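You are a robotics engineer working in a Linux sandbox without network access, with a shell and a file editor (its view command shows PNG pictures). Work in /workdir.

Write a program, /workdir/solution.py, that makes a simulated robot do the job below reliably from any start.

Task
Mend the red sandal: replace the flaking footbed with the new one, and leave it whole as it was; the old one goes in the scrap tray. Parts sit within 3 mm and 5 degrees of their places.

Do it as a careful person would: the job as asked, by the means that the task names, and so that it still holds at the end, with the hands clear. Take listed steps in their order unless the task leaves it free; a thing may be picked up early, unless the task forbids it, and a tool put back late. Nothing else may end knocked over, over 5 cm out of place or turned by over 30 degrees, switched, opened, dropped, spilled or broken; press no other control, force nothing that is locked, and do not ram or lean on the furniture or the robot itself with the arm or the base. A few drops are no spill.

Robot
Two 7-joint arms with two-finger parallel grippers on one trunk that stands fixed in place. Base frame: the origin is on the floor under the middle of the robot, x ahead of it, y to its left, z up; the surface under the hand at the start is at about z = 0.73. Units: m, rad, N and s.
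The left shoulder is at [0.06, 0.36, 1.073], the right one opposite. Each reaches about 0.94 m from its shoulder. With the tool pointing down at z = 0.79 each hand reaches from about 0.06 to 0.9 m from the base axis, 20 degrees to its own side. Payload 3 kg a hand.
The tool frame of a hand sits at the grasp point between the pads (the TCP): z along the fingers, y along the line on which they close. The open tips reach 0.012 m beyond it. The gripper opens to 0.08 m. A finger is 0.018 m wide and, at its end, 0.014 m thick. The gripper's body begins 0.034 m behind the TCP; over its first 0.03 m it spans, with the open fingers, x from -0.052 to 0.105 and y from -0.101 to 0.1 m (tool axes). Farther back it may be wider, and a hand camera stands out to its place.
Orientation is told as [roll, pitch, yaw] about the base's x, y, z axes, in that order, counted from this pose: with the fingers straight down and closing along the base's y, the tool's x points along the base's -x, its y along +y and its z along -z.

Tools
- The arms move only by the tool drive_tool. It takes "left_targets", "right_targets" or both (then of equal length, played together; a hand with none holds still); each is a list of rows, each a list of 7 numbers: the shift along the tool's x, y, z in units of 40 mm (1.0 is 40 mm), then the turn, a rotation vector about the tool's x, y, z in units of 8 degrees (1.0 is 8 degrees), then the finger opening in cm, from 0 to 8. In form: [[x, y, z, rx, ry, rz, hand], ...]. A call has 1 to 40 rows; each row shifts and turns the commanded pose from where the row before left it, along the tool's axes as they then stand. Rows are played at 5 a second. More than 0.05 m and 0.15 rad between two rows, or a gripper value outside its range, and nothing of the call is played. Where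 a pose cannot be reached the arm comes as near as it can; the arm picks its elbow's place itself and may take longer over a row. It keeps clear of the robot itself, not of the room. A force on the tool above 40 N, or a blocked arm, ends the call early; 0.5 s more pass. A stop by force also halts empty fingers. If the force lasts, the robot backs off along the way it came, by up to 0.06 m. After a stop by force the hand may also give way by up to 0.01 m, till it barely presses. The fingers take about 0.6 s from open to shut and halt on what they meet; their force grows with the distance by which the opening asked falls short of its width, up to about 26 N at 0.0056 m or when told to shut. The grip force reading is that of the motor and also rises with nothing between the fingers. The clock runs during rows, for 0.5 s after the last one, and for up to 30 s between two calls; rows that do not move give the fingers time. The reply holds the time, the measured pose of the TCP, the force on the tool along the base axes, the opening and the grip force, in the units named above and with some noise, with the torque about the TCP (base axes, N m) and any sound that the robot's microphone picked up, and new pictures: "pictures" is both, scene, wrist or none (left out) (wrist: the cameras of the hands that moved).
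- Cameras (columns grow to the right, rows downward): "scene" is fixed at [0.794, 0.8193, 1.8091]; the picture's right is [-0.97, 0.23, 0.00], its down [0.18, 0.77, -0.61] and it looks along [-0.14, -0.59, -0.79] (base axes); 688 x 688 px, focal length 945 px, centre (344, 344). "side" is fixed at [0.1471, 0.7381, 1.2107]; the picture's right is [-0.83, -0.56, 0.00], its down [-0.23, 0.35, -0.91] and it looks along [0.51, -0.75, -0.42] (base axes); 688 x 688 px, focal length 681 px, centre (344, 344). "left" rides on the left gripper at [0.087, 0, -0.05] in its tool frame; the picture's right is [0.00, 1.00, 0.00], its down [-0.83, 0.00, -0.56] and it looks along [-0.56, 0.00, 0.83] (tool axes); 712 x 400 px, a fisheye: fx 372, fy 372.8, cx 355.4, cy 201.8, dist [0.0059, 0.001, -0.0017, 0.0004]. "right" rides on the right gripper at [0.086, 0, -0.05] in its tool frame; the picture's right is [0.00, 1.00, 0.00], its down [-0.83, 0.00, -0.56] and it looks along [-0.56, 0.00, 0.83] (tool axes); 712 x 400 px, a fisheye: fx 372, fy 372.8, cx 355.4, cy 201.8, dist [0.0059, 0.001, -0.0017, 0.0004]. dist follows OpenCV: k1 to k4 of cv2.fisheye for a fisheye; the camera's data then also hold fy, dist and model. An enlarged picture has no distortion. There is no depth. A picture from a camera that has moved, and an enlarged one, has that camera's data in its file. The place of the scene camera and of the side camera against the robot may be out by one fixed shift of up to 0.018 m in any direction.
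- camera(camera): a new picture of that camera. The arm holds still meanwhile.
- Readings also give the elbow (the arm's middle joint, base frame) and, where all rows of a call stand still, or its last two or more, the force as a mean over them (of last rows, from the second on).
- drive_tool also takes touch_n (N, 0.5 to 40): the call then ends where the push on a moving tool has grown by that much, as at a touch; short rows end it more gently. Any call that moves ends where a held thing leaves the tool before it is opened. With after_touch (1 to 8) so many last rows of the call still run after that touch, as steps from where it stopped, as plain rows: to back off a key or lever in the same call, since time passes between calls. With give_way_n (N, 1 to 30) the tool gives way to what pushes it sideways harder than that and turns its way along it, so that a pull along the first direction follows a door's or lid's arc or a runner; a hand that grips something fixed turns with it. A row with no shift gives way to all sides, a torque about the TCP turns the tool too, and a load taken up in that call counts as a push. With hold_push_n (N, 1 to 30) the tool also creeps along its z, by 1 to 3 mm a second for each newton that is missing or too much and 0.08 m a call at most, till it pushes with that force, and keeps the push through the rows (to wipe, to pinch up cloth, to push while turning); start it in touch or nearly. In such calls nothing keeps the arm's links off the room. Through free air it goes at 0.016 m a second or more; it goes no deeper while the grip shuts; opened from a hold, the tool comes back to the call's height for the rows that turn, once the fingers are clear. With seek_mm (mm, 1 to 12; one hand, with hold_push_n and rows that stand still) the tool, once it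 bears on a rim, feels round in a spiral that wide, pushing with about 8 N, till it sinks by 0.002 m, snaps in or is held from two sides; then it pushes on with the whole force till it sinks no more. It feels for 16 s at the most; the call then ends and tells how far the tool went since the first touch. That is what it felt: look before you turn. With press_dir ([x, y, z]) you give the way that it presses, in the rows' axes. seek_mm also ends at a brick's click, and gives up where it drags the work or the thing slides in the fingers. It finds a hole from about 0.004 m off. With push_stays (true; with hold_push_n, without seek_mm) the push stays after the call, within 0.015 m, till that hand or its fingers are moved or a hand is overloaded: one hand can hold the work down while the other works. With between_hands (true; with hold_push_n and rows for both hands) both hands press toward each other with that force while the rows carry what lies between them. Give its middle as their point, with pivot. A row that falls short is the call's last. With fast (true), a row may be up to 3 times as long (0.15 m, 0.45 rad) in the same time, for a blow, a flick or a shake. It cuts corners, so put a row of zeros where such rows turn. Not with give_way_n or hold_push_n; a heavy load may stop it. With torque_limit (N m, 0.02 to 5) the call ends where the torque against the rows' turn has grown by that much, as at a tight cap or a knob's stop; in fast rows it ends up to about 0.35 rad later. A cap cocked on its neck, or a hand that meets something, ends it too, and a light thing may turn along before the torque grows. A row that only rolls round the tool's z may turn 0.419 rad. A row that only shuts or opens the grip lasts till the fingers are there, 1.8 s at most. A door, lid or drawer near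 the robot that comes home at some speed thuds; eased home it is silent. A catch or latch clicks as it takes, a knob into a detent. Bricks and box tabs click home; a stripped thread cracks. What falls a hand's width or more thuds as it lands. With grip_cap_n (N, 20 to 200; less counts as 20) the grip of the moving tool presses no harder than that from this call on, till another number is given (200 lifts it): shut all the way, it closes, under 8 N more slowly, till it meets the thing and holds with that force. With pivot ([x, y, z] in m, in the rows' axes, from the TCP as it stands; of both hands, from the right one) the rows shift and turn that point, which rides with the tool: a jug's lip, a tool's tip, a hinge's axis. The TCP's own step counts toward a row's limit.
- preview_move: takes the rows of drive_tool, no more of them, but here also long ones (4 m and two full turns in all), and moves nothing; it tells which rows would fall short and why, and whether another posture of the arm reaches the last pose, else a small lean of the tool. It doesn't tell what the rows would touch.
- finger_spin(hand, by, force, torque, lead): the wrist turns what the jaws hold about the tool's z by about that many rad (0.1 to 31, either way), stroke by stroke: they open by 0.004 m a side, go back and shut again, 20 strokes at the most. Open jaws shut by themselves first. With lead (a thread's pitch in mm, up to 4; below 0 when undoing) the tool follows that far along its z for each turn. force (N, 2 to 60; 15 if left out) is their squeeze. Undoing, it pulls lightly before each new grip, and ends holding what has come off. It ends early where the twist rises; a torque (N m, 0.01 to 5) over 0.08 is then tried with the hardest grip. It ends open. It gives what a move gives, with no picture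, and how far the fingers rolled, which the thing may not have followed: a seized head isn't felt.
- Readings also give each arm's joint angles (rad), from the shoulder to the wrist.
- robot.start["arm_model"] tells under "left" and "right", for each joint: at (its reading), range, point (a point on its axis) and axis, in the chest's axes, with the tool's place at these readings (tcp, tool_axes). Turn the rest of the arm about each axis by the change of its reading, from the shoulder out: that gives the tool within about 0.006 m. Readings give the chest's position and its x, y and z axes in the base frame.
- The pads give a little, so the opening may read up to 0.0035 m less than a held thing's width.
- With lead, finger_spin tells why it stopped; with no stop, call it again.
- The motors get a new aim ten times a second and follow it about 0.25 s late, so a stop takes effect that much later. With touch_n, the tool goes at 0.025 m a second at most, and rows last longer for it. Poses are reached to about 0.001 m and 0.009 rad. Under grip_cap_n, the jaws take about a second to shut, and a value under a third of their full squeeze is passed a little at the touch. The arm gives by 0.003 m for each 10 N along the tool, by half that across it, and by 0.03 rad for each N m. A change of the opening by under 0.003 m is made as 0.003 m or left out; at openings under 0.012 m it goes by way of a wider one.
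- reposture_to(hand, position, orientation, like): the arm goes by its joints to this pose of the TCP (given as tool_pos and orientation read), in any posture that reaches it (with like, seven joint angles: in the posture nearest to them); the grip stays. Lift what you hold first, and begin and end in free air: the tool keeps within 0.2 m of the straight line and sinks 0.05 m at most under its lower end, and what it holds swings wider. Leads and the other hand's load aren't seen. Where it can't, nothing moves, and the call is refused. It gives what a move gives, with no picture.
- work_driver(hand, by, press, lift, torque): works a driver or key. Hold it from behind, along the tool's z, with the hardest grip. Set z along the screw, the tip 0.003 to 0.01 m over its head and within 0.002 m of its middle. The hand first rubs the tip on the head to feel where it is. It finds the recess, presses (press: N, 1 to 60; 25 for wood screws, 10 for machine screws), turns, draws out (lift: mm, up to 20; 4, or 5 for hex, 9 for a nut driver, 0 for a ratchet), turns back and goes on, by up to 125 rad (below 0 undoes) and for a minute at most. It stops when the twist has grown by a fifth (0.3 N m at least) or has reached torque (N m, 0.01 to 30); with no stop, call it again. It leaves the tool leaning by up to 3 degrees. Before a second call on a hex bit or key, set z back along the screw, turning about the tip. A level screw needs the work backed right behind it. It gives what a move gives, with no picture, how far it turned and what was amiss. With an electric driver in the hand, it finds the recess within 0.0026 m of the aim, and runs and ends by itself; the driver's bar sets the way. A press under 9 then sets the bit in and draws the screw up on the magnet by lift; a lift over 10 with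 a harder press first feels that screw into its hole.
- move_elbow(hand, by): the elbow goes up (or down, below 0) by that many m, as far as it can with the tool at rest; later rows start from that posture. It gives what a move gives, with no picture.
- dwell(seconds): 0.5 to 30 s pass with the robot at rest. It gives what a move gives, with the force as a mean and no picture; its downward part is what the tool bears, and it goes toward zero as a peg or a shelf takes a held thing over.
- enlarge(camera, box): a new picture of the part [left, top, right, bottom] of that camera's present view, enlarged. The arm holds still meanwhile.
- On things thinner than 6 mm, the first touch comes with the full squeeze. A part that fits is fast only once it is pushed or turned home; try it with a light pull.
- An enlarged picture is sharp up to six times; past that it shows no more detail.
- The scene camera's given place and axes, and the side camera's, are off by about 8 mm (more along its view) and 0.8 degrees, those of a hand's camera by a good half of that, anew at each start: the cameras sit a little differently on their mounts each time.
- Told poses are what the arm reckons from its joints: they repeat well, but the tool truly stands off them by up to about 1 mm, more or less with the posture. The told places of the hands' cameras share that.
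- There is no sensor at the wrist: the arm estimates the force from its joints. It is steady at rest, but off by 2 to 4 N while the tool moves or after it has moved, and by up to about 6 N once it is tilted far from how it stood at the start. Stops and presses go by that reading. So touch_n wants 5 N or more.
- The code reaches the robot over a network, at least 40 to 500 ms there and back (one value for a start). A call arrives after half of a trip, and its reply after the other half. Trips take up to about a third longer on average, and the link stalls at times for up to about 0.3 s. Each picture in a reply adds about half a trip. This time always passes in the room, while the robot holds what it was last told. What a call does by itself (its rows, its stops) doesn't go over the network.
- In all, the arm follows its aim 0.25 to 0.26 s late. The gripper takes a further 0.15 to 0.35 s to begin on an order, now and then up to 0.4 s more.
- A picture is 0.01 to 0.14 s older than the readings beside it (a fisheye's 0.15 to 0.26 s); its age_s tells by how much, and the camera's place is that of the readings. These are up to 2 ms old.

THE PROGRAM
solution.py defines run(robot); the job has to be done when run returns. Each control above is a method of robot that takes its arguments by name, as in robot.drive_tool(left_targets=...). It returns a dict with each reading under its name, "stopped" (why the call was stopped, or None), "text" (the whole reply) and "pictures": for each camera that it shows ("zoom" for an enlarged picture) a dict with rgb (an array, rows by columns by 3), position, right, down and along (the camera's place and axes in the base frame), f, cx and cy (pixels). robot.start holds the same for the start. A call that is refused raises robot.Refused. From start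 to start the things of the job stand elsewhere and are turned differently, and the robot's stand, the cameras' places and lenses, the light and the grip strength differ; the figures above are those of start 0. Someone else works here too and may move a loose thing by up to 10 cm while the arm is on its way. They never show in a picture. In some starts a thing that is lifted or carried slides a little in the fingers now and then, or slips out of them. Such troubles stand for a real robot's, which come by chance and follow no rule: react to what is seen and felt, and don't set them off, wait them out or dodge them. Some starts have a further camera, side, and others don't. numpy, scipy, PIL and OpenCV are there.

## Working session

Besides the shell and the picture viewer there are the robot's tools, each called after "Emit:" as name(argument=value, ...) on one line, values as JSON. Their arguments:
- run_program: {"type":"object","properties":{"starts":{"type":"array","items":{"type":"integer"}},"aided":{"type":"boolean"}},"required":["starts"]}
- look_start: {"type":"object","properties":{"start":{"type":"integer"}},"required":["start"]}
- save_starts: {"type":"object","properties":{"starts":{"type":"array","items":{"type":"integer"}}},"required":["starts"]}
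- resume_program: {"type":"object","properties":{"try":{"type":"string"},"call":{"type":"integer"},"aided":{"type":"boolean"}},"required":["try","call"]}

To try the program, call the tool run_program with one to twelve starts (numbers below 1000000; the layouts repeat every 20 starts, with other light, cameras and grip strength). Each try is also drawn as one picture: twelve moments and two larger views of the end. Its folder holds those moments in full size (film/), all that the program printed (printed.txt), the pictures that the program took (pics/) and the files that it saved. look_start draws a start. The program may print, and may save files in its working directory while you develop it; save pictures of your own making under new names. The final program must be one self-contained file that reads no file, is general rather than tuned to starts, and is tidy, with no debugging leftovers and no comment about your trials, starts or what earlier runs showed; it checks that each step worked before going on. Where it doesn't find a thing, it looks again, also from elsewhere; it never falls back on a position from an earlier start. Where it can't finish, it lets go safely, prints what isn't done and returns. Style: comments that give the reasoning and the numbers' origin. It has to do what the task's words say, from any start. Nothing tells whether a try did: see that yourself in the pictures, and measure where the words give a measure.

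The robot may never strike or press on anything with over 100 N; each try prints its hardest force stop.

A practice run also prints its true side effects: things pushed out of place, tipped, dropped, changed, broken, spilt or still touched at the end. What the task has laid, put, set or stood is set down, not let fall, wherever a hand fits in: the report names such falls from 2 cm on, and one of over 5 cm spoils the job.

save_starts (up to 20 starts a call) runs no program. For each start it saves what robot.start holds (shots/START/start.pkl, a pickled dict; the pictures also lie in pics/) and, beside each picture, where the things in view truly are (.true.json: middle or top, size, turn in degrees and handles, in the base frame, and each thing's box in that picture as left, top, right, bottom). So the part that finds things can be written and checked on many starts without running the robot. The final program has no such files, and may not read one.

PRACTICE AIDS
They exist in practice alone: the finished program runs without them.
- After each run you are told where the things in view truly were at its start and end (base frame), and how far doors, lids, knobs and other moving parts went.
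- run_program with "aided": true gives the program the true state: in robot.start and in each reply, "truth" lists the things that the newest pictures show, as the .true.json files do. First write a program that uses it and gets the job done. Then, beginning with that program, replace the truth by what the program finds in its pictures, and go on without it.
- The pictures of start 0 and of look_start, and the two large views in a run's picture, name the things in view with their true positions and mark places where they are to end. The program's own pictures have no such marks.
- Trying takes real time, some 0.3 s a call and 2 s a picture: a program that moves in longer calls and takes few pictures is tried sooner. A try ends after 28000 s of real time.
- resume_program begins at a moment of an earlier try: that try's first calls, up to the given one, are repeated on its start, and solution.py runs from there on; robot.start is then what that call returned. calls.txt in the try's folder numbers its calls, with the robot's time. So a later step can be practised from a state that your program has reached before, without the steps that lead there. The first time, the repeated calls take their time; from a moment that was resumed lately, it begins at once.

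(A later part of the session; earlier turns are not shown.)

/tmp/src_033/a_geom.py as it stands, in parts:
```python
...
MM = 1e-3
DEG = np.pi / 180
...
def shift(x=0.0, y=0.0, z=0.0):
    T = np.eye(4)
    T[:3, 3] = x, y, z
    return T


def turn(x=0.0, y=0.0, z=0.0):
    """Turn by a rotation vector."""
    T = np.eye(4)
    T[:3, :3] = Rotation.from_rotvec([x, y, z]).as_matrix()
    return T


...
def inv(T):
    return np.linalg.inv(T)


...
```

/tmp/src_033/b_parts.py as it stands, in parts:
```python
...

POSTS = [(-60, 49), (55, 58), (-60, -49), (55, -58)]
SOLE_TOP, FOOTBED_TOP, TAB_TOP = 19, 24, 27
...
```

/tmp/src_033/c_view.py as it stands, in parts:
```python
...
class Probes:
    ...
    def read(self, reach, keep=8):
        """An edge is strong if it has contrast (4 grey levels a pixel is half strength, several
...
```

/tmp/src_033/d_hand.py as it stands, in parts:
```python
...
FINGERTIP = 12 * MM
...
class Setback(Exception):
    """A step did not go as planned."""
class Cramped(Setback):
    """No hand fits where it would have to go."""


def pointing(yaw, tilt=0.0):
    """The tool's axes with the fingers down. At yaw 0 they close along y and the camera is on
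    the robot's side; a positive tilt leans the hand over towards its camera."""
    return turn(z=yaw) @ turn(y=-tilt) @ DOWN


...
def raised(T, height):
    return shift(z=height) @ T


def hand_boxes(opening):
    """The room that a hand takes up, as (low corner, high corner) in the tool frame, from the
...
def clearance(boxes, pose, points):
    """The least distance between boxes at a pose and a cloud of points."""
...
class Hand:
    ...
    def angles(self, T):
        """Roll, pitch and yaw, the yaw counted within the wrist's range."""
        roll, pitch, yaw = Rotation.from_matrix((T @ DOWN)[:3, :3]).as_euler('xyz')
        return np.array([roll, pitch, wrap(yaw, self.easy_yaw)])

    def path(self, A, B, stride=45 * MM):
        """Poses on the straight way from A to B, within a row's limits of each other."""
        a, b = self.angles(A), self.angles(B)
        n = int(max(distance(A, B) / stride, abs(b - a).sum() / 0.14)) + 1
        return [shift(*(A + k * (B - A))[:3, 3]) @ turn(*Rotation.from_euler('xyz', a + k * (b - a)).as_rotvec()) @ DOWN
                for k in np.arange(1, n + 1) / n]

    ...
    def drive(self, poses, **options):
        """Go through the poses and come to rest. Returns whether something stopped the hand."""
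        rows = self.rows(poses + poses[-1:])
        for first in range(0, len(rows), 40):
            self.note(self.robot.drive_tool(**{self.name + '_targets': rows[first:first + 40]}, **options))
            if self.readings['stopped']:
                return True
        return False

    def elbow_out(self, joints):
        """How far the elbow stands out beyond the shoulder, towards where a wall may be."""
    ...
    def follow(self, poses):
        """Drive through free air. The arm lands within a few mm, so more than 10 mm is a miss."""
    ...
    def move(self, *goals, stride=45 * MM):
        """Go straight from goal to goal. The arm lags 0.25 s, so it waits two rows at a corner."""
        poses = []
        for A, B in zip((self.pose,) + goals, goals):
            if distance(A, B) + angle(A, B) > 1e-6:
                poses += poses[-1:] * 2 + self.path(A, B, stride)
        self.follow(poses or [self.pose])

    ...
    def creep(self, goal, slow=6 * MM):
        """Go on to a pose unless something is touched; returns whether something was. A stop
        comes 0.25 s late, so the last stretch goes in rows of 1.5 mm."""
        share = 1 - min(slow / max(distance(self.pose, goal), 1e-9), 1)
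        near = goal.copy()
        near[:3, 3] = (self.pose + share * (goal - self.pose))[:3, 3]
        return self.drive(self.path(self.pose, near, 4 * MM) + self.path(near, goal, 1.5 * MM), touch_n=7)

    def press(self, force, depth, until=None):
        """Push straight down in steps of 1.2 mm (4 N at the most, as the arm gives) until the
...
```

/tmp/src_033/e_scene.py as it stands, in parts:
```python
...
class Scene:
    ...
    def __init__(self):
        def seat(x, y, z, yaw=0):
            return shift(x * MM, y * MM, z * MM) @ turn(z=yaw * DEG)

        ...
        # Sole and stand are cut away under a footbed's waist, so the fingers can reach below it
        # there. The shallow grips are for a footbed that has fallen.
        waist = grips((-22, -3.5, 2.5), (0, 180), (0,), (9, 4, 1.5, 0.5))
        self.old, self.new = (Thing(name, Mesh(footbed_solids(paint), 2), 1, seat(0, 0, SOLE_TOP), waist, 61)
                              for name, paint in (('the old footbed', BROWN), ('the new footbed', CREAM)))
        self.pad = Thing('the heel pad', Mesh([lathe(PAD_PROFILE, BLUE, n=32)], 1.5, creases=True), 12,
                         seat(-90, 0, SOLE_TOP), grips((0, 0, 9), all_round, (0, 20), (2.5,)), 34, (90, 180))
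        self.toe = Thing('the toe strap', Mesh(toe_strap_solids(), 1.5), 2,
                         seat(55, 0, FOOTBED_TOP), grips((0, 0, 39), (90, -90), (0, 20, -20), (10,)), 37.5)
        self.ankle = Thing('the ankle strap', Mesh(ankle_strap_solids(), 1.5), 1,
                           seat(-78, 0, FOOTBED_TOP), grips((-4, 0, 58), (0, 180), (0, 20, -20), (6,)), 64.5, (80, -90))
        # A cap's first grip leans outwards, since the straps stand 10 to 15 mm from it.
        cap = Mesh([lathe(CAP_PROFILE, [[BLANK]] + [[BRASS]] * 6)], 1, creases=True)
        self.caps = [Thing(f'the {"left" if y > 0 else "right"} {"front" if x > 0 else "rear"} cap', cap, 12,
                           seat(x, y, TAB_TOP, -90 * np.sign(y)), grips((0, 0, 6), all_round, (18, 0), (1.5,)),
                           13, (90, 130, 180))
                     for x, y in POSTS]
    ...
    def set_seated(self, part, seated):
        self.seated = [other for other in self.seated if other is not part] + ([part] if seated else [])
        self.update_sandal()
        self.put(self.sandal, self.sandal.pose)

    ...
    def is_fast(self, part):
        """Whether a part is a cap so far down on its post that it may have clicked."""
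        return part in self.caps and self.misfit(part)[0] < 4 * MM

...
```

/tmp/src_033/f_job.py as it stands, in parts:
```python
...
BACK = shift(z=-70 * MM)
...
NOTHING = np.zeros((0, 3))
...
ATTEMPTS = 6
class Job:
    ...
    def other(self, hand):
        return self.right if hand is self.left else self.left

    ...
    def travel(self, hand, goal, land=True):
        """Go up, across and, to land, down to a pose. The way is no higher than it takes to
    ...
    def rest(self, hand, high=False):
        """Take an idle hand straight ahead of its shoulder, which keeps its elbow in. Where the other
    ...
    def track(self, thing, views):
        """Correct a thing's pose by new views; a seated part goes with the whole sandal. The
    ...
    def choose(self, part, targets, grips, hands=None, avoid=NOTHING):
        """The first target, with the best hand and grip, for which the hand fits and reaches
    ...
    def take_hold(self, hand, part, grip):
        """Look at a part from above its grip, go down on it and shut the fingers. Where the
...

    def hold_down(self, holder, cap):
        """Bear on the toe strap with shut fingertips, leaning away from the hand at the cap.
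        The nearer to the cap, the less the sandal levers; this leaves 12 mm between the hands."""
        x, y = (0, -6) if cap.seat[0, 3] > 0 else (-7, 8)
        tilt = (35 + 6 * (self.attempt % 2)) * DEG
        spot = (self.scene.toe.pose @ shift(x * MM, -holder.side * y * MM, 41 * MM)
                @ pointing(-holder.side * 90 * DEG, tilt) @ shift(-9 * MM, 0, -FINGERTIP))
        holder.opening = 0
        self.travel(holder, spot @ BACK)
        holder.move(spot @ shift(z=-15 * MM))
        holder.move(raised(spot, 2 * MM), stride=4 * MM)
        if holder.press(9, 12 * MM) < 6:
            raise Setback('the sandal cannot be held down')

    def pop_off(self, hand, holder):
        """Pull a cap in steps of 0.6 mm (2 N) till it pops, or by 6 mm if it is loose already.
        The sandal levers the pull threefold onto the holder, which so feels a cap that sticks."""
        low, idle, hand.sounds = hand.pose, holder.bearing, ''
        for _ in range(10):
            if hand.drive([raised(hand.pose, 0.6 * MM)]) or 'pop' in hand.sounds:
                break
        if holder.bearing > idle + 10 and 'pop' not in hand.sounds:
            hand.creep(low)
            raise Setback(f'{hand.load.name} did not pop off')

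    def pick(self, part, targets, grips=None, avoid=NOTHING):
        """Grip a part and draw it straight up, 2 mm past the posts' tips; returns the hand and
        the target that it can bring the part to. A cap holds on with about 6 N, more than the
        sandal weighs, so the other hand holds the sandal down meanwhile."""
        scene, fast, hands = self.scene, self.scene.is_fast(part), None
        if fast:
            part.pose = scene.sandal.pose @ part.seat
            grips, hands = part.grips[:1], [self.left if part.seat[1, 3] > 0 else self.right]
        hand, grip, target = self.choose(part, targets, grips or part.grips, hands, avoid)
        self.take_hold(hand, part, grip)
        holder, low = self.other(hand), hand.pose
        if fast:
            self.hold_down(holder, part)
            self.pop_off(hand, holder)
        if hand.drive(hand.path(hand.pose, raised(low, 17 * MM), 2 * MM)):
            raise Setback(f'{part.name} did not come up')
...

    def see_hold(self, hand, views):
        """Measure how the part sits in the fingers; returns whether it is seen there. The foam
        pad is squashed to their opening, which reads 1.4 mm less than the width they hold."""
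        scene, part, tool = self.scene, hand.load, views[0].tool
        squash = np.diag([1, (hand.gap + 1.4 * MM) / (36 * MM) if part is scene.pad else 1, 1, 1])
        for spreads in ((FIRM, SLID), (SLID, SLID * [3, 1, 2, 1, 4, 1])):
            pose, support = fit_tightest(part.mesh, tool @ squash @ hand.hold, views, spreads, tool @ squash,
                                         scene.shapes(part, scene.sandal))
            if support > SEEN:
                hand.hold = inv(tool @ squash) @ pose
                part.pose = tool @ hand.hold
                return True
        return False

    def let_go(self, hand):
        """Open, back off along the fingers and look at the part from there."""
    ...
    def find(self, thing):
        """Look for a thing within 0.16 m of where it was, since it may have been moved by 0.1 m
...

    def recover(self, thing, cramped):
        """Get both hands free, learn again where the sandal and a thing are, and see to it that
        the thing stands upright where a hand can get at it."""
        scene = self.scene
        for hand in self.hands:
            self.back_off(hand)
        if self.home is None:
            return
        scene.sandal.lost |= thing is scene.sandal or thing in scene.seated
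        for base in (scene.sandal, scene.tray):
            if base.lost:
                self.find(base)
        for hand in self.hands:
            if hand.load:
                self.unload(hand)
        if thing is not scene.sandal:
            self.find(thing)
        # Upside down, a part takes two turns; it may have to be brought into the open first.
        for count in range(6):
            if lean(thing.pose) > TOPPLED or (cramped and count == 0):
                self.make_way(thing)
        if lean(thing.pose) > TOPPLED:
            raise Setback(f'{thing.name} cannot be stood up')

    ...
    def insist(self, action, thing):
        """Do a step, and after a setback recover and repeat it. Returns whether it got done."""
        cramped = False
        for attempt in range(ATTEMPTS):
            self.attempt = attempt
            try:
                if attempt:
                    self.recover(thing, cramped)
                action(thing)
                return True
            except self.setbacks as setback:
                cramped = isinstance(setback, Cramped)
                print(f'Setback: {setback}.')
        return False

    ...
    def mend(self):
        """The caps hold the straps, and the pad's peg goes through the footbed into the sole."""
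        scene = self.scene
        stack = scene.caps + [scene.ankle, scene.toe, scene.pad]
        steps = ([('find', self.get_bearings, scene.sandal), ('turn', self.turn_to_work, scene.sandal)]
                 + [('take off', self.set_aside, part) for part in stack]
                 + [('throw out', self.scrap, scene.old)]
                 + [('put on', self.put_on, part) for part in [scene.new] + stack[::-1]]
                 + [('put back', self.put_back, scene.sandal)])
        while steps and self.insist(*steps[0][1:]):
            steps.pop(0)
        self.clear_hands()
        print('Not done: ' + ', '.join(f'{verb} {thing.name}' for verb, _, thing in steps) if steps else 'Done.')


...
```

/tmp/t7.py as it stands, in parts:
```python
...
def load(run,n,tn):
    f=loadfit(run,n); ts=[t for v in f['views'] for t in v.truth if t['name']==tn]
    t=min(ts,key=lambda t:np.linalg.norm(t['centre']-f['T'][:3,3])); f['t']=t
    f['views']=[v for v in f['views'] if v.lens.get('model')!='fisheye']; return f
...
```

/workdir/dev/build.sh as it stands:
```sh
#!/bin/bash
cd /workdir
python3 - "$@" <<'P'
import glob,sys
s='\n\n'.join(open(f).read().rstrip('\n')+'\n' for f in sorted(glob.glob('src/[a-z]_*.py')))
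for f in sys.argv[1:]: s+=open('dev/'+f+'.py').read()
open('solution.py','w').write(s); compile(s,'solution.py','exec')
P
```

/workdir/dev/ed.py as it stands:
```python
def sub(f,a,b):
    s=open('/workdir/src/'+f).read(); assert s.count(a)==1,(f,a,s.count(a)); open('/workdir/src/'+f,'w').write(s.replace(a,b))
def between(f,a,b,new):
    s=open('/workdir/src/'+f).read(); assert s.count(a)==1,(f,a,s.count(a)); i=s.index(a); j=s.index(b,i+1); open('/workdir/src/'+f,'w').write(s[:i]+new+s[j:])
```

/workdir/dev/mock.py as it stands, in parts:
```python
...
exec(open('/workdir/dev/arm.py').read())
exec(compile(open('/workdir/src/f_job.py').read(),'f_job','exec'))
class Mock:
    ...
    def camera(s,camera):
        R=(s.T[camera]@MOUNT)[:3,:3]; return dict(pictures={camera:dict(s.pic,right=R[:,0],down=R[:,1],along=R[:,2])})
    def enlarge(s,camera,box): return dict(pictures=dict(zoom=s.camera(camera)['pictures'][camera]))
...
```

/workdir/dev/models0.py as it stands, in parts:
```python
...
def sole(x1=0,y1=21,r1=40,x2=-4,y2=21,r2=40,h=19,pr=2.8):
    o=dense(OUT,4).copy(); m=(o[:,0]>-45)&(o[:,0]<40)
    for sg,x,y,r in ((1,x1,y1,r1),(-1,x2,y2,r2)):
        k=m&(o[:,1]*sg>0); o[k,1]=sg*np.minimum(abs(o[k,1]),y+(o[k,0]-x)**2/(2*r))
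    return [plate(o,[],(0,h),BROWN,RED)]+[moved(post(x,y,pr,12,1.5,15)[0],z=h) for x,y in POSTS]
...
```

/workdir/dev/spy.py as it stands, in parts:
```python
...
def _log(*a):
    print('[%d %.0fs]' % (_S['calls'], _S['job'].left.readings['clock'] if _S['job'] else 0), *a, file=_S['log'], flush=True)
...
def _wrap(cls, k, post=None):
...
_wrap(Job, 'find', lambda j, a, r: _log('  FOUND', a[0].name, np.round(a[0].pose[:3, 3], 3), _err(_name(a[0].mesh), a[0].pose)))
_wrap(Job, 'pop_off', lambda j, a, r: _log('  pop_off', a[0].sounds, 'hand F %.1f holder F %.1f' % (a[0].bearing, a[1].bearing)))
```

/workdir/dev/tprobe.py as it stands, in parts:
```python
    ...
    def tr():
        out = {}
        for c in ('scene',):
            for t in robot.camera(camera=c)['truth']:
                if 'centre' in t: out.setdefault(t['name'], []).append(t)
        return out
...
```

```bash
cd /workdir; cat > /tmp/e.py <<'E'
exec(open('dev/ed.py').read())
sub('b_parts.py', 'POSTS = [(-60, 49), (55, 58), (-60, -49), (55, -58)]', 'POSTS = [(55, 58), (55, -58), (-60, 49), (-60, -49)]')
sub('d_hand.py', '''    """No hand fits where it would have to go."""
''', '''    """No hand fits where it would have to go."""


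class Stuck(Setback):
    """A cap holds on harder than the fingers can pull."""
''')
sub('e_scene.py', '(90, -90), (0, 20, -20), (10,)), 37.5)', '(90, -90), (0, 20, -20), (10,)), 36.5)')
between('f_job.py', '    def hold_down(self, holder, cap):', '    def see_hold(self, hand, views):', '''    def hold_down(self, holder, cap):
        """Bear on the toe strap with shut fingertips, leaning away from the hand at the cap. The
        nearer to the cap, the less the sandal levers; this leaves 12 mm between the hands. The
        lever is still about 2 to 1, so 15 N keep the sandal flat against a pull of 7 N."""
        x, y = (0, -6) if cap.seat[0, 3] > 0 else (-7, 8)
        tilt = (35 + 6 * (self.attempt % 2)) * DEG
        spot = (self.scene.toe.pose @ shift(x * MM, -holder.side * y * MM, 41 * MM)
                @ pointing(-holder.side * 90 * DEG, tilt) @ shift(-9 * MM, 0, -FINGERTIP))
        holder.opening = 0
        self.travel(holder, spot @ BACK)
        holder.move(spot @ shift(z=-15 * MM))
        holder.move(raised(spot, 2 * MM), stride=4 * MM)
        if holder.press(15, 14 * MM) < 8:
            raise Setback('the sandal cannot be held down')

    def pop_off(self, hand):
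        """Pull a cap in steps of 0.6 mm (2 N) till it pops, or by 6 mm if it is loose already. A pop
        may be another cap's, so this one is off only if the hand feels no pull at 10 mm either."""
        low, idle, hand.sounds = hand.pose, hand.bearing, ''
        for _ in range(10):
            if hand.drive([raised(hand.pose, 0.6 * MM)]) or 'pop' in hand.sounds:
                break
        if idle - hand.bearing < 8:
            hand.creep(raised(low, 10 * MM))
        if idle - hand.bearing > 6:
            hand.creep(low)
            self.scene.set_seated(hand.load, True)
            raise Stuck(f'{hand.load.name} holds fast')

    def pry(self, cap):
        """Lever a front cap loose with its strap. Held low by one leg, and tipped by 8 degrees
        over the rear edge of its tabs, the strap lifts the caps by the 2.5 mm of their click."""
        toe, side = self.scene.toe, np.sign(cap.seat[1, 3])
        leg = grips((0, 38 * side, 20), (-90 * side,), (25, 18), (9,))
        hand, grip, _ = self.choose(toe, [toe.pose], leg, [self.left if side > 0 else self.right])
        self.take_hold(hand, toe, grip)
        hand.press(3, 3 * MM)
        edge = toe.pose @ shift(-15 * MM)
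        hand.follow([edge @ turn(y=-(8 - abs(k)) * DEG) @ inv(edge) @ hand.pose for k in range(-7, 9)])
        self.track(toe, self.let_go(hand))

    def pick(self, part, targets, grips=None, avoid=NOTHING):
        """Grip a part and draw it straight up, 2 mm past the posts' tips; returns the hand and
        the target that it can bring the part to. A cap holds on with about 6 N, more than the
        sandal weighs, so the other hand holds the sandal down meanwhile."""
        scene, fast, hands = self.scene, self.scene.is_fast(part), None
        if fast:
            part.pose = scene.sandal.pose @ part.seat
            grips, hands = part.grips[:1], [self.left if part.seat[1, 3] > 0 else self.right]
        hand, grip, target = self.choose(part, targets, grips or part.grips, hands, avoid)
        self.take_hold(hand, part, grip)
        holder, low = self.other(hand), hand.pose
        if fast:
            self.hold_down(holder, part)
            self.pop_off(hand)
        if hand.drive(hand.path(hand.pose, raised(low, 17 * MM), 2 * MM)):
            raise Setback(f'{part.name} did not come up')
        scene.set_seated(part, False)
        if fast:
            holder.move(raised(holder.pose, 8 * MM), stride=2 * MM)
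            holder.move(holder.pose @ BACK)
            self.rest(holder)
        if abs(hand.gap - part.width) > 5 * MM:
            raise Setback(f'{part.name} slipped in the fingers')
        return hand, target

''')
sub('f_job.py', '''    def recover(self, thing, cramped):
        """Get both hands free, learn again where the sandal and a thing are, and see to it that
        the thing stands upright where a hand can get at it."""''', '''    def recover(self, thing, setback):
        """Get both hands free, learn again where the sandal and a thing are, and see to it that
        the thing stands upright where a hand can get at it and pull it off."""''')
sub('f_job.py', '''            self.find(thing)
        # Upside down''', '''            self.find(thing)
        if isinstance(setback, Stuck) and scene.old in scene.seated and thing.seat[0, 3] > 0:
            self.pry(thing)
        # Upside down''')
sub('f_job.py', '(cramped and count == 0)', '(isinstance(setback, Cramped) and count == 0)')
between('f_job.py', '        cramped = False\n        for attempt', '        return False\n\n    def clear_hands', '''        latest = None
        for attempt in range(ATTEMPTS):
            self.attempt = attempt
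            try:
                if attempt:
                    self.recover(thing, latest)
                action(thing)
                return True
            except self.setbacks as setback:
                latest = setback
                print(f'Setback: {setback}.')
''')
sub('f_job.py', '''"""The caps hold the straps, and the pad's peg goes through the footbed into the sole."""''', '''"""The caps hold the straps, and the pad's peg goes through the footbed into the sole. The
        front caps go first, since the hand that bears on their strap could lever them about."""''')
E
python3 /tmp/e.py; cat dev/ed.py; sed -n '/def insist/,/def clear_hands/p' src/f_job.py; cat dev/mkfault.py | head -30; cat /tmp/plan3
```

```text
def sub(f,a,b):
    s=open('/workdir/src/'+f).read(); assert s.count(a)==1,(f,a,s.count(a)); open('/workdir/src/'+f,'w').write(s.replace(a,b))
def between(f,a,b,new):
    s=open('/workdir/src/'+f).read(); assert s.count(a)==1,(f,a,s.count(a)); i=s.index(a); j=s.index(b,i+1); open('/workdir/src/'+f,'w').write(s[:i]+new+s[j:])
    def insist(self, action, thing):
        """Do a step, and after a setback recover and repeat it. Returns whether it got done."""
        latest = None
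        for attempt in range(ATTEMPTS):
            self.attempt = attempt
            try:
                if attempt:
                    self.recover(thing, latest)
                action(thing)
                return True
            except self.setbacks as setback:
                latest = setback
                print(f'Setback: {setback}.')
        return False

    def clear_hands(self):
import pickle,sys
# plan: {start: [(verb, part, kind, arg, nth)]}
plan=eval(open(sys.argv[1]).read()); out={}
for s,fs in plan.items():
    st=pickle.load(open(f'/workdir/shots/{s}/start.pkl','rb')); out[tuple(round(v,3) for v in list(st['left_tool_pos'])+list(st['right_tool_pos']))]=fs
open('/workdir/dev/fault.py','w').write('\n_PLAN = %r\n'%out+'''
_ins = Job.insist
def _in(self, action, thing):
    if 'plan' not in _S:
        st = self.left.robot.start; k = np.r_[st['left_tool_pos'], st['right_tool_pos']]
        _S['plan'] = list(_PLAN[min(_PLAN, key=lambda q: abs(k - q).max())]); _log('PLAN', _S['plan'])
    _S['step'] = (action.__name__, thing.name); _S['trav'] = 0
    for f in list(_S['plan']):
        if f[0] == action.__name__ and f[1] in thing.name and f[2] == 'move':
            sc = self.scene; t = [t for t in sc.parts + [sc.sandal, sc.tray] if f[3] in t.name][0]; dx, dy, a = f[4]
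            sc.put(t, shift(dx, dy) @ t.pose @ turn(z=a * DEG)); _S['plan'].remove(f); _log('FAULT', f)
    return _ins(self, action, thing)
Job.insist = _in
_fol = Hand.follow
def _f(self, poses):
    if self.load and _sys._getframe(2).f_code.co_name == 'travel':
        _S['trav'] += 1
        for f in _S['plan']:
            if f[0] == _S['step'][0] and f[1] in _S['step'][1] and f[2] == 'drop' and _S['trav'] >= f[4]:
                _S['plan'].remove(f); goal = self.pose[:2, 3] + f[3] * (poses[-1] - self.pose)[:2, 3]
                k = int(np.argmin([np.linalg.norm(T[:2, 3] - goal) - 0.1 * T[2, 3] for T in poses]))
                T = poses[k].copy(); T[:2, 3] = goal
                _fol(self, poses[:k] + self.path(poses[k - 1] if k else self.pose, T)); _log('FAULT', f, np.round((self.pose @ self.hold)[:3, 3], 3))
                self.set_fingers(self.load.opening); self.set_fingers(0); self.look()
                _log('   now', [(t['centre'], t['yaw'], t['tilt']) for t in _S['truth'] if t['name'] == _name(self.load.mesh)])
{12:[('set_aside','right front','drop',0.15,1),('set_aside','toe','drop',0.3,1),('put_on','ankle','drop',0.5,1)],
15:[('set_aside','toe','drop',0.15,1),('put_on','ankle','drop',0.75,1)],
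14:[('set_aside','left front','drop',0.2,1),('set_aside','right front','drop',0.2,1),('put_on','pad','drop',0.6,1)],
19:[('set_aside','left rear','drop',0.15,1),('set_aside','right rear','drop',0.15,1),('put_on','toe','drop',0.7,1)],
4:[('set_aside','right front','drop',0.2,1),('scrap','old','drop',0.8,1),('put_on','left front','drop',0.85,1)],
6:[('set_aside','left front','drop',0.15,1),('set_aside','ankle','drop',0.35,1),('put_on','right front','drop',0.85,1)],
}
```

```bash
cd /workdir; python3 - <<'E'
s=open('dev/spy.py').read()
s=s.replace("""_wrap(Job, 'pop_off', lambda j, a, r: _log('  pop_off', a[0].sounds, 'hand F %.1f holder F %.1f' % (a[0].bearing, a[1].bearing)))""",
"""_pop = Job.pop_off
def _p(self, hand):
    _log('pop_off [', hand.name); low, idle, h0, tr = hand.pose, hand.bearing, self.other(hand).bearing, []; dr = hand.drive
    def d(*a, **kw):
        r = dr(*a, **kw); tr.append('%.1f:%.0f/%.0f%s' % ((hand.pose - low)[2, 3] * 1e3, idle - hand.bearing, self.other(hand).bearing, 'S' * r)); return r
    hand.drive = d
    try: _pop(self, hand)
    finally: del hand.drive; _log('  pop_off', hand.load.name[4:-4], hand.sounds, 'h0 %.0f' % h0, *tr)
Job.pop_off = _p
_wrap(Job, 'pry')""")
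open('dev/spy.py','w').write(s)
E
cat > dev/stuck.py <<'E'

class _End(Exception): pass
_po = Job.pop_off; _which = [None]
def _q(self, hand):
    if _which[0] is None: _which[0] = _STUCK[int(abs(self.left.robot.start['left_tool_pos'][0]) * 1e4) % len(_STUCK)]; _log('STUCK', _which[0])
    low = hand.pose; _po(self, hand)
    if _which[0] and _which[0] in hand.load.name:
        _which[0] = ''; hand.creep(raised(low, 3 * MM)); hand.sounds = ''; f = hand.press(20, 12 * MM, until='snap'); hand.move(raised(hand.pose, max(f, 0) * 0.3 * MM)); _log('RESNAP', hand.sounds); _po(self, hand)
Job.pop_off = _q
_sa = Job.set_aside
def _s(self, part):
    if part is self.scene.pad: raise _End
    _sa(self, part)
Job.set_aside = _s
_run2 = run
def run(robot):
    try: _run2(robot)
    except _End: _log('END')
_STUCK = ['left front', 'right front', '']
E
dev/build.sh spy stuck
```

```text
(no output)
```

Emit:
run_program(starts=[0,1,2,3,7,8,9,200], aided=true)

```text
start 0: the program ran to its end; ended at 667 s after 349 calls; force stops 0; side effects: none; picture: runs/055_start0/film.png
truly, at the start (base frame, m): red sandal sole middle [0.611, 0.072, 0.747], turned -92.0 degrees; new footbed middle [0.622, 0.34, 0.748], turned 0.0 degrees; heel pad middle [0.613, 0.162, 0.757], turned -92.0 degrees; toe strap middle [0.609, 0.017, 0.775], turned -92.0 degrees; ankle strap middle [0.613, 0.15, 0.786], turned -92.0 degrees; brass cap middle [0.551, 0.019, 0.763], turned -92.0 degrees; brass cap middle [0.667, 0.015, 0.763], turned -92.0 degrees; brass cap middle [0.563, 0.133, 0.763], turned -92.0 degrees; brass cap middle [0.661, 0.13, 0.763], turned -92.0 degrees; flaking footbed middle [0.611, 0.072, 0.751], turned -92.0 degrees; scrap tray top [0.584, -0.197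, 0.734], turned -95.0 degrees; scrap tray middle [0.584, -0.197, 0.745], turned -95.0 degrees
truly, at the end (base frame, m): red sandal sole middle [0.5, 0.031, 0.747], turned -1.0 degrees; new footbed middle [0.622, 0.34, 0.748], turned 0.0 degrees; heel pad middle [0.411, 0.035, 0.757], turned -6.0 degrees; toe strap middle [0.34, -0.105, 0.751], turned -2.0 degrees; ankle strap middle [0.31, 0.074, 0.762], turned -2.0 degrees; brass cap middle [0.611, -0.045, 0.736], turned 104.0 degrees; brass cap middle [0.52, 0.136, 0.736], turned -1.0 degrees; brass cap middle [0.4, -0.06, 0.736], turned -1.0 degrees; brass cap middle [0.445, 0.135, 0.736], turned -1.0 degrees; flaking footbed middle [0.501, 0.031, 0.751], turned -2.0 degrees; scrap tray top [0.584, -0.197, 0.734], turned -95.0 degrees; scrap tray middle [0.584, -0.197, 0.745], turned -95.0 degrees; leaflet middle [0.879, 0.112, 0.863], turned -88.0 degrees
Setback: the left front cap holds fast.

start 1: the program ran to its end; ended at 609 s after 356 calls; force stops 0; side effects: none; picture: runs/055_start1/film.png
truly, at the start (base frame, m): red sandal sole middle [0.614, -0.073, 0.747], turned -103.0 degrees; new footbed middle [0.672, 0.19, 0.748], turned 0.0 degrees; heel pad middle [0.634, 0.015, 0.757], turned -103.0 degrees; toe strap middle [0.602, -0.126, 0.775], turned -103.0 degrees; ankle strap middle [0.631, 0.003, 0.786], turned -103.0 degrees; brass cap middle [0.545, -0.113, 0.763], turned -103.0 degrees; brass cap middle [0.658, -0.139, 0.763], turned -103.0 degrees; brass cap middle [0.58, -0.003, 0.763], turned -103.0 degrees; brass cap middle [0.675, -0.025, 0.763], turned -103.0 degrees; flaking footbed middle [0.614, -0.073, 0.751], turned -103.0 degrees; scrap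 tray top [0.641, -0.385, 0.734], turned -103.0 degrees; scrap tray middle [0.641, -0.385, 0.745], turned -103.0 degrees
truly, at the end (base frame, m): red sandal sole middle [0.501, 0.0, 0.747], turned -1.0 degrees; new footbed middle [0.672, 0.19, 0.748], turned 0.0 degrees; heel pad middle [0.412, 0.003, 0.757], turned -4.0 degrees; toe strap middle [0.414, 0.18, 0.751], turned -1.0 degrees; ankle strap middle [0.325, 0.09, 0.762], turned -1.0 degrees; brass cap middle [0.58, -0.107, 0.736], turned 0.0 degrees; brass cap middle [0.534, 0.106, 0.736], turned -1.0 degrees; brass cap middle [0.475, -0.09, 0.736], turned -1.0 degrees; brass cap middle [0.489, 0.075, 0.736], turned -1.0 degrees; flaking footbed middle [0.501, 0.0, 0.751], turned -1.0 degrees; scrap tray top [0.641, -0.385, 0.734], turned -103.0 degrees; scrap tray middle [0.641, -0.385, 0.745], turned -103.0 degrees
Setback: the left front cap holds fast.

start 2: the program ran to its end; ended at 679 s after 359 calls; force stops 0; side effects: none; picture: runs/055_start2/film.png
truly, at the start (base frame, m): red sandal sole middle [0.614, 0.106, 0.747], turned -121.0 degrees; new footbed middle [0.672, 0.34, 0.748], turned 0.0 degrees; heel pad middle [0.661, 0.184, 0.757], turned -121.0 degrees; toe strap middle [0.586, 0.059, 0.775], turned -121.0 degrees; ankle strap middle [0.654, 0.173, 0.786], turned -121.0 degrees; brass cap middle [0.536, 0.089, 0.763], turned -121.0 degrees; brass cap middle [0.636, 0.029, 0.763], turned -121.0 degrees; brass cap middle [0.603, 0.183, 0.763], turned -121.0 degrees; brass cap middle [0.687, 0.133, 0.763], turned -121.0 degrees; flaking footbed middle [0.614, 0.106, 0.751], turned -121.0 degrees; scrap tray top [0.581, -0.23, 0.734], turned -78.0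 degrees; scrap tray middle [0.581, -0.23, 0.745], turned -78.0 degrees; leaflet middle [0.909, 0.026, 0.863], turned -94.0 degrees
truly, at the end (base frame, m): red sandal sole middle [0.502, 0.002, 0.747], turned -3.0 degrees; new footbed middle [0.672, 0.34, 0.748], turned 0.0 degrees; heel pad middle [0.412, 0.008, 0.757], turned -14.0 degrees; toe strap middle [0.34, -0.105, 0.751], turned -3.0 degrees; ankle strap middle [0.326, 0.09, 0.762], turned -3.0 degrees; brass cap middle [0.612, -0.075, 0.736], turned 87.0 degrees; brass cap middle [0.52, 0.106, 0.736], turned -3.0 degrees; brass cap middle [0.475, -0.09, 0.736], turned 88.0 degrees; brass cap middle [0.431, 0.106, 0.736], turned -3.0 degrees; flaking footbed middle [0.502, 0.002, 0.751], turned -3.0 degrees; scrap tray top [0.581, -0.23, 0.734], turned -78.0 degrees; scrap tray middle [0.581, -0.23, 0.745], turned -78.0 degrees
Setback: the right front cap holds fast.

start 3: the program ran to its end; ended at 662 s after 354 calls; force stops 1, the hardest at 40 N; side effects: none; picture: runs/055_start3/film.png
truly, at the start (base frame, m): red sandal sole middle [0.671, 0.091, 0.747], turned -90.0 degrees; new footbed middle [0.672, 0.34, 0.748], turned 0.0 degrees; heel pad middle [0.671, 0.182, 0.757], turned -90.0 degrees; toe strap middle [0.671, 0.037, 0.775], turned -90.0 degrees; ankle strap middle [0.671, 0.169, 0.786], turned -90.0 degrees; brass cap middle [0.613, 0.036, 0.763], turned -90.0 degrees; brass cap middle [0.729, 0.037, 0.763], turned -90.0 degrees; brass cap middle [0.622, 0.151, 0.763], turned -90.0 degrees; brass cap middle [0.72, 0.152, 0.763], turned -90.0 degrees; flaking footbed middle [0.671, 0.092, 0.751], turned -90.0 degrees; scrap tray top [0.665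, -0.249, 0.734], turned -79.0 degrees; scrap tray middle [0.665, -0.249, 0.745], turned -79.0 degrees
truly, at the end (base frame, m): red sandal sole middle [0.499, 0.002, 0.747], turned 0.0 degrees; new footbed middle [0.672, 0.34, 0.748], turned 0.0 degrees; heel pad middle [0.41, 0.004, 0.757], turned -3.0 degrees; toe strap middle [0.34, 0.09, 0.751], turned 0.0 degrees; ankle strap middle [0.34, -0.103, 0.762], turned -1.0 degrees; brass cap middle [0.597, -0.09, 0.736], turned 91.0 degrees; brass cap middle [0.52, 0.105, 0.736], turned 1.0 degrees; brass cap middle [0.476, -0.09, 0.736], turned 0.0 degrees; brass cap middle [0.445, 0.105, 0.736], turned -1.0 degrees; flaking footbed middle [0.5, 0.002, 0.751], turned -1.0 degrees; scrap tray top [0.665, -0.249, 0.734], turned -79.0 degrees; scrap tray middle [0.665, -0.249, 0.745], turned -79.0 degrees
Setback: the left front cap holds fast.

start 7: the program ran to its end; ended at 364 s after 228 calls; force stops 1, the hardest at 40 N; side effects: none; picture: runs/055_start7/film.png
truly, at the start (base frame, m): red sandal sole middle [0.545, -0.096, 0.747], turned -127.0 degrees; new footbed middle [0.622, 0.19, 0.748], turned 0.0 degrees; heel pad middle [0.599, -0.024, 0.757], turned -127.0 degrees; toe strap middle [0.511, -0.14, 0.775], turned -127.0 degrees; ankle strap middle [0.592, -0.034, 0.786], turned -127.0 degrees; brass cap middle [0.465, -0.105, 0.763], turned -127.0 degrees; brass cap middle [0.558, -0.175, 0.763], turned -127.0 degrees; brass cap middle [0.542, -0.019, 0.763], turned -127.0 degrees; brass cap middle [0.62, -0.078, 0.763], turned -127.0 degrees; flaking footbed middle [0.545, -0.096, 0.751], turned -127.0 degrees; scrap tray top [0.564, -0.371, 0.734], turned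 -86.0 degrees; scrap tray middle [0.564, -0.371, 0.745], turned -86.0 degrees
truly, at the end (base frame, m): red sandal sole middle [0.5, 0.002, 0.747], turned 0.0 degrees; new footbed middle [0.622, 0.19, 0.748], turned 0.0 degrees; heel pad middle [0.41, 0.004, 0.757], turned -6.0 degrees; toe strap middle [0.385, 0.166, 0.751], turned 0.0 degrees; ankle strap middle [0.311, 0.046, 0.762], turned -1.0 degrees; brass cap middle [0.594, -0.089, 0.736], turned -1.0 degrees; brass cap middle [0.52, 0.106, 0.736], turned -1.0 degrees; brass cap middle [0.474, -0.089, 0.736], turned 0.0 degrees; brass cap middle [0.445, 0.106, 0.736], turned -1.0 degrees; flaking footbed middle [0.5, 0.002, 0.751], turned -1.0 degrees; scrap tray top [0.564, -0.371, 0.734], turned -86.0 degrees; scrap tray middle [0.564, -0.371, 0.745], turned -86.0 degrees

start 8: the program ran to its end; ended at 619 s after 353 calls; force stops 1, the hardest at 40 N; side effects: none; picture: runs/055_start8/film.png
truly, at the start (base frame, m): red sandal sole middle [0.443, 0.11, 0.747], turned -47.0 degrees; new footbed middle [0.622, 0.34, 0.748], turned 0.0 degrees; heel pad middle [0.381, 0.175, 0.757], turned -47.0 degrees; toe strap middle [0.481, 0.07, 0.775], turned -47.0 degrees; ankle strap middle [0.39, 0.167, 0.786], turned -47.0 degrees; brass cap middle [0.439, 0.03, 0.763], turned -47.0 degrees; brass cap middle [0.523, 0.11, 0.763], turned -47.0 degrees; brass cap middle [0.366, 0.12, 0.763], turned -47.0 degrees; brass cap middle [0.438, 0.187, 0.763], turned -47.0 degrees; flaking footbed middle [0.443, 0.11, 0.751], turned -47.0 degrees; scrap tray top [0.535, -0.226, 0.734], turned -73.0 degrees; scrap tray middle [0.535, -0.226, 0.745], turned -73.0 degrees
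truly, at the end (base frame, m): red sandal sole middle [0.5, 0.012, 0.747], turned -1.0 degrees; new footbed middle [0.622, 0.34, 0.748], turned 0.0 degrees; heel pad middle [0.411, 0.014, 0.757], turned -4.0 degrees; toe strap middle [0.37, 0.21, 0.751], turned -1.0 degrees; ankle strap middle [0.31, 0.06, 0.762], turned 0.0 degrees; brass cap middle [0.657, -0.045, 0.736], turned 89.0 degrees; brass cap middle [0.595, 0.106, 0.736], turned 0.0 degrees; brass cap middle [0.355, -0.046, 0.736], turned -1.0 degrees; brass cap middle [0.474, 0.105, 0.736], turned -1.0 degrees; flaking footbed middle [0.5, 0.012, 0.751], turned -1.0 degrees; scrap tray top [0.535, -0.226, 0.734], turned -73.0 degrees; scrap tray middle [0.535, -0.226, 0.745], turned -73.0 degrees
Setback: the left front cap holds fast.

start 9: the program ran to its end; ended at 638 s after 346 calls; force stops 1, the hardest at 40 N; side effects: none; picture: runs/055_start9/film.png
truly, at the start (base frame, m): red sandal sole middle [0.554, 0.012, 0.747], turned -55.0 degrees; new footbed middle [0.672, 0.24, 0.748], turned 0.0 degrees; heel pad middle [0.502, 0.086, 0.757], turned -55.0 degrees; toe strap middle [0.586, -0.032, 0.775], turned -55.0 degrees; ankle strap middle [0.509, 0.076, 0.786], turned -55.0 degrees; brass cap middle [0.538, -0.066, 0.763], turned -55.0 degrees; brass cap middle [0.633, 0.001, 0.763], turned -55.0 degrees; brass cap middle [0.479, 0.033, 0.763], turned -55.0 degrees; brass cap middle [0.559, 0.09, 0.763], turned -55.0 degrees; flaking footbed middle [0.554, 0.012, 0.751], turned -55.0 degrees; scrap tray top [0.614, -0.335, 0.734], turned -103.0 degrees; scrap tray middle [0.614, -0.335, 0.745], turned -103.0 degrees; leaflet middle [0.931, 0.035,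 0.863], turned -92.0 degrees
truly, at the end (base frame, m): red sandal sole middle [0.501, 0.001, 0.747], turned -1.0 degrees; new footbed middle [0.672, 0.24, 0.748], turned 0.0 degrees; heel pad middle [0.412, 0.003, 0.757], turned -4.0 degrees; toe strap middle [0.386, 0.15, 0.751], turned -1.0 degrees; ankle strap middle [0.341, -0.105, 0.762], turned -1.0 degrees; brass cap middle [0.596, -0.092, 0.736], turned 0.0 degrees; brass cap middle [0.521, 0.107, 0.736], turned 3.0 degrees; brass cap middle [0.476, -0.09, 0.736], turned 89.0 degrees; brass cap middle [0.446, 0.105, 0.736], turned -1.0 degrees; flaking footbed middle [0.501, 0.001, 0.751], turned -1.0 degrees; scrap tray top [0.614, -0.335, 0.734], turned -103.0 degrees; scrap tray middle [0.614, -0.335, 0.745], turned -103.0 degrees
Setback: the left front cap holds fast.

start 200: the program ran to its end; ended at 624 s after 354 calls; force stops 1, the hardest at 40 N; side effects: none; picture: runs/055_start200/film.png
truly, at the start (base frame, m): red sandal sole middle [0.611, 0.072, 0.747], turned -92.0 degrees; new footbed middle [0.622, 0.34, 0.748], turned 0.0 degrees; heel pad middle [0.613, 0.162, 0.757], turned -92.0 degrees; toe strap middle [0.609, 0.017, 0.775], turned -92.0 degrees; ankle strap middle [0.613, 0.15, 0.786], turned -92.0 degrees; brass cap middle [0.551, 0.019, 0.763], turned -92.0 degrees; brass cap middle [0.667, 0.015, 0.763], turned -92.0 degrees; brass cap middle [0.563, 0.133, 0.763], turned -92.0 degrees; brass cap middle [0.661, 0.13, 0.763], turned -92.0 degrees; flaking footbed middle [0.611, 0.072, 0.751], turned -92.0 degrees; scrap tray top [0.584, -0.197, 0.734], turned -95.0 degrees; scrap tray middle [0.584, -0.197, 0.745], turned -95.0 degrees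; leaflet middle [0.879, 0.112, 0.863], turned -88.0 degrees
truly, at the end (base frame, m): red sandal sole middle [0.502, 0.03, 0.747], turned 0.0 degrees; new footbed middle [0.622, 0.34, 0.748], turned 0.0 degrees; heel pad middle [0.413, 0.031, 0.757], turned -3.0 degrees; toe strap middle [0.339, -0.089, 0.751], turned 0.0 degrees; ankle strap middle [0.31, 0.075, 0.762], turned -1.0 degrees; brass cap middle [0.611, -0.045, 0.736], turned 90.0 degrees; brass cap middle [0.519, 0.134, 0.736], turned -1.0 degrees; brass cap middle [0.4, -0.059, 0.736], turned 1.0 degrees; brass cap middle [0.444, 0.135, 0.736], turned -1.0 degrees; flaking footbed middle [0.503, 0.03, 0.751], turned 0.0 degrees; scrap tray top [0.584, -0.197, 0.734], turned -95.0 degrees; scrap tray middle [0.584, -0.197, 0.745], turned -95.0 degrees; leaflet middle [0.879, 0.112, 0.863], turned -88.0 degrees
Setback: the right front cap holds fast.
```

```bash
cd /workdir; for k in 0 1 2 3 7 8 9 200; do echo "-- $k"; grep -E "  pop_off |passed its|pry \[|'heard" runs/055_start$k/spy.txt | awk '/pop_off/{print;p=0;next} /pry/{p=1;print "   pry";next} /passed/{print substr($0,1,75);next} p{print}' | sed 's/\[[0-9]* [0-9]*s\]//; s/pop_off //; s/heard: //g; s/ front/F/; s/ rear/R/; s/left/L/; s/right/R/' | cut -c1-130; done
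```

```text
-- 0
   LF pop h0 19 0.0:-0/19 0.0:2/19 2.5:1/20 9.0:1/19
   LF  h0 19 0.0:0/19 0.0:2/19 0.0:4/19 0.0:6/20 0.0:8/19 0.1:10/20 0.2:11/19 0.9:12/20 1.2:12/20 1.9:12/21 0.9:11/19
   pry
     ['pop, pop']
   LF  h0 15 0.0:0/15 1.1:0/15 1.0:0/15 2.1:0/15 2.1:0/15 3.3:-1/15 3.6:-2/15 4.8:-2/15 4.8:-2/15 6.2:-1/15 9.6:-0/15
   RF  h0 18 0.0:0/18 1.3:1/18 1.2:1/18 2.4:2/18 3.8:2/18 3.7:2/18 4.8:3/18 4.7:3/18 6.2:3/18 6.2:3/18 10.3:4/18
   LR pop h0 21 0.0:1/20 0.0:4/20 0.0:4/20 2.3:1/20 9.6:1/21
   RR pop h0 16 0.0:0/16 0.0:2/16 0.0:2/16 2.2:0/16 10.1:3/16
-- 1
   LF pop h0 18 0.0:0/18 0.0:0/18 2.3:0/18 9.9:1/18
   LF  h0 18 0.0:2/17 0.0:3/18 0.0:6/18 0.0:6/18 0.0:9/18 0.1:12/18 0.2:12/18 0.6:14/18 1.3:14/19 1.4:14/18 0.7:13/18
   pry
     ['pop, pop']
   LF  h0 16 0.9:-0/18 0.9:0/18 2.1:0/18 2.2:0/18 3.4:0/18 3.7:0/18 5.2:0/18 5.1:-0/18 6.2:-0/18 6.3:-0/18 10.2:-1/18
   RF  h0 17 0.0:0/17 1.3:2/17 1.3:2/17 2.5:1/17 2.5:1/17 3.7:1/17 4.0:0/17 5.6:0/17 5.4:0/17 6.5:0/17 9.4:1/17
   LR pop h0 16 0.0:0/16 0.0:3/16 2.3:1/16 9.5:2/16
   RR pop h0 17 0.0:-0/17 0.0:0/17 2.4:1/17 10.1:-0/17
-- 2
   LF pop h0 17 0.0:0/17 0.0:0/17 2.3:1/17 9.2:2/17
   RF pop h0 21 0.0:0/21 0.0:3/21 0.0:3/21 2.2:0/20 10.4:-0/20
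   RF  h0 20 0.0:2/20 0.0:5/20 0.0:5/20 0.0:7/21 0.0:9/21 0.0:9/21 0.0:11/21 0.0:11/21 0.1:13/21 0.0:15/21 0.0:14/21
   pry
     ['pop']
   RF  h0 20 0.0:0/20 1.3:0/20 1.3:0/20 2.2:0/20 2.2:0/20 3.8:1/20 4.0:1/20 5.3:1/20 5.2:1/20 6.5:1/20 9.8:2/20
   LR pop h0 17 0.0:0/17 0.0:3/17 2.3:0/17 9.4:1/17
   RR pop h0 22 0.0:0/22 0.0:4/22 0.0:4/22 2.3:-1/22 9.8:-1/22
-- 3
   LF pop h0 20 0.0:-0/20 0.0:0/20 2.5:0/20 10.1:-0/20
   LF  h0 20 0.0:2/20 0.0:2/20 0.0:4/20 0.0:7/20 0.0:8/20 0.1:11/20 0.2:14/21 0.2:14/21 0.6:16/22 0.9:17/22 0.6:15/21
   pry
     ['pop, pop']
   LF  h0 23 -0.1:0/23 1.2:1/23 1.3:1/23 2.4:1/23 2.5:1/23 3.9:1/23 3.8:1/23 5.0:1/23 5.2:1/23 6.2:1/23 10.0:1/23
   RF  h0 16 0.2:0/16 1.4:0/16 1.4:1/16 2.6:2/16 2.7:1/16 3.8:1/16 3.8:2/16 5.1:1/16 5.1:1/16 6.2:1/16 9.5:2/16
     ['pop', 'stopped in row 2 (R hand): the force on 
   LR pop h0 23 0.0:0/22 0.0:0/23 1.0:-1/4S 9.2:1/4
   RR pop h0 15 0.0:0/15 0.0:0/15 2.5:0/15 9.2:0/15
-- 7
   LF pop h0 18 0.0:-0/17 0.0:3/18 0.0:3/18 2.3:-1/17 9.9:-1/18
   RF pop h0 20 0.0:0/19 0.0:0/19 2.5:-0/19 9.6:2/19
     ['pop', 'stopped in row 2 (R hand): the force on 
   LR pop h0 15 0.0:0/15 0.0:3/15 1.2:-3/-0S 9.5:1/0
   RR pop h0 21 0.0:-0/22 0.0:0/22 2.3:0/21 9.8:0/22
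-- 8
   LF pop h0 17 0.0:0/17 0.0:0/17 2.6:1/17 9.9:4/17
   LF  h0 17 0.0:-0/17 0.0:2/17 0.0:5/17 0.0:6/17 0.0:9/16 0.1:9/17 0.4:12/17 0.7:12/17 1.7:14/18 1.7:14/18 0.7:12/17
   pry
     ['pop, pop']
   LF  h0 16 0.4:0/16 1.4:0/16 1.4:0/16 2.6:1/16 2.6:0/16 4.1:1/16 4.0:1/16 5.0:2/16 4.9:2/16 6.4:1/16 9.6:-0/16
   RF  h0 17 0.0:0/17 1.0:-0/17 0.9:-0/17 2.5:-0/17 3.4:-0/16 3.5:-0/17 3.5:-0/17 4.8:-1/17 5.9:-1/16 5.8:-1/17 10.8:-1/17
     ['pop', 'stopped in row 2 (R hand): the force on 
   LR pop h0 18 0.0:0/18 0.0:-0/17 1.9:2/6S 9.4:3/2
   RR pop h0 15 0.0:-0/15 2.3:0/15 9.0:0/15
-- 9
   LF pop h0 19 0.0:0/19 0.0:3/19 2.4:-1/19 9.6:-1/18
   LF  h0 18 0.0:0/18 0.0:3/19 0.0:6/19 0.0:6/18 0.0:8/18 0.1:11/19 0.1:11/19 0.0:13/19 0.0:13/19 0.3:15/19 0.9:14/18
   pry
     ['pop, pop']
   LF  h0 17 0.0:0/17 1.4:3/17 1.4:3/17 2.0:3/17 2.1:3/17 3.5:1/17 3.5:1/17 4.7:1/17 5.3:1/17 5.5:0/17 10.8:2/17
   RF  h0 19 0.2:0/19 1.4:0/19 1.4:0/19 2.3:1/19 2.4:1/19 3.8:1/19 3.9:1/18 4.9:2/19 4.8:2/18 6.2:2/18 9.8:2/18
     ['pop', 'stopped in row 2 (R hand): the force on 
   LR pop h0 18 0.0:0/20 0.0:-0/19 2.1:1/1S 10.1:3/4
   RR pop h0 17 0.0:-0/17 0.0:0/17 2.4:1/17 9.6:1/17
-- 200
   LF pop h0 17 0.0:-0/17 0.0:3/17 2.3:-0/17 9.4:1/17
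   RF pop h0 17 0.0:0/17 0.0:3/17 0.0:3/17 2.5:1/16 9.6:3/17
   RF  h0 16 0.0:2/16 0.0:2/16 0.0:6/17 0.0:7/16 0.0:8/16 0.0:11/17 0.0:10/17 0.1:13/17 0.3:14/17 0.5:14/17 0.5:15/17
   pry
     ['pop']
   RF  h0 16 0.0:0/16 1.4:1/16 1.4:1/16 2.6:2/16 2.5:2/16 3.9:2/16 4.2:2/16 4.3:2/16 5.9:2/16 5.8:2/16 10.3:4/16
     ['pop', 'stopped in row 2 (R hand): the force on 
   LR pop h0 17 0.0:0/16 0.0:0/17 1.0:-0/0S 10.4:1/0
   RR pop h0 17 0.0:0/17 0.1:3/17 2.2:1/17 9.7:2/17
```

```bash
cd /workdir; grep -n -B6 -A3 "passed its" runs/055_start9/spy.txt | cut -c1-200; grep -E "press (left|right)" runs/055_start9/spy.txt | cut -c1-80
```

```text
229-[245 461s]     reposture right 0.241 [0.1291, -0.3538, 1.3919] 
230-[248 466s]   fit 149 track red sandal sole sup 0.58 moved [ 0.5  0.2 -0.7] [0.  0.1 0.3] err [-0.5  0.2  0.3] yaw -1/-1 tilt 0/0
231-[250 472s]   creep left  at [0.441 0.057 0.772] [  0. -18. -91.] off [-0.3  1.6 -1.6] F 0.2
232-[252 475s]   shut left gap 12.9 gf 28.2
233-[263 490s]   press right F 18.2 [0.5487 0.0091 0.8103]
234-[263 490s] pop_off [ left
235:[266 492s]     ['heard: pop', 'stopped in row 2 (right hand): the force on the tool passed its limit at 40 N (the readings are from after the stop); the commanded pose is now the measured one']
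236-[267 496s]   creep left  at [0.441 0.055 0.784] [  0. -18. -91.] off [ 0.1 -0.5  0.1] F -3.1
237-[267 496s]   pop_off left rear heard: pop h0 18 0.0:0/20 0.0:-0/19 2.1:1/1S 10.1:3/4
238-[272 504s]     reposture right 0.234 [0.1301, -0.3539, 1.392] 
[68 150s]   press right F 19.0 [ 0.5547 -0.005   0.8104]
[78 163s]   press left F 5.1 [0.555  0.0617 0.7732]
[151 321s]   press left F 5.2 [0.556  0.0398 0.7769]
[174 358s]   press right F 17.2 [ 0.5549 -0.0075  0.8103]
[220 427s]   press left F 18.5 [0.5554 0.0066 0.8097]
[263 490s]   press right F 18.2 [0.5487 0.0091 0.8103]
[298 547s]   press left F 17.7 [ 0.5475 -0.0072  0.8098]
```

```bash
cd /workdir; cat > dev/probe2.py <<'E'

def run(robot):
    job = Job(robot); L, R = job.left, job.right; L.opening = R.opening = 0
    print(R.readings['right_ft_force'], R.readings['right_moment'], R.readings['left_ft_force'], R.readings['left_moment'], R.angles(R.pose) / DEG, L.readings['left_elbow'], L.readings['right_elbow'])
    print(clearance(hand_boxes(0.013), L.pose, R.shell))
    robot.camera(camera='scene'); robot.enlarge(camera='scene', box=[330, 250, 530, 450])
E
dev/build.sh probe2
```

```text
(no output)
```

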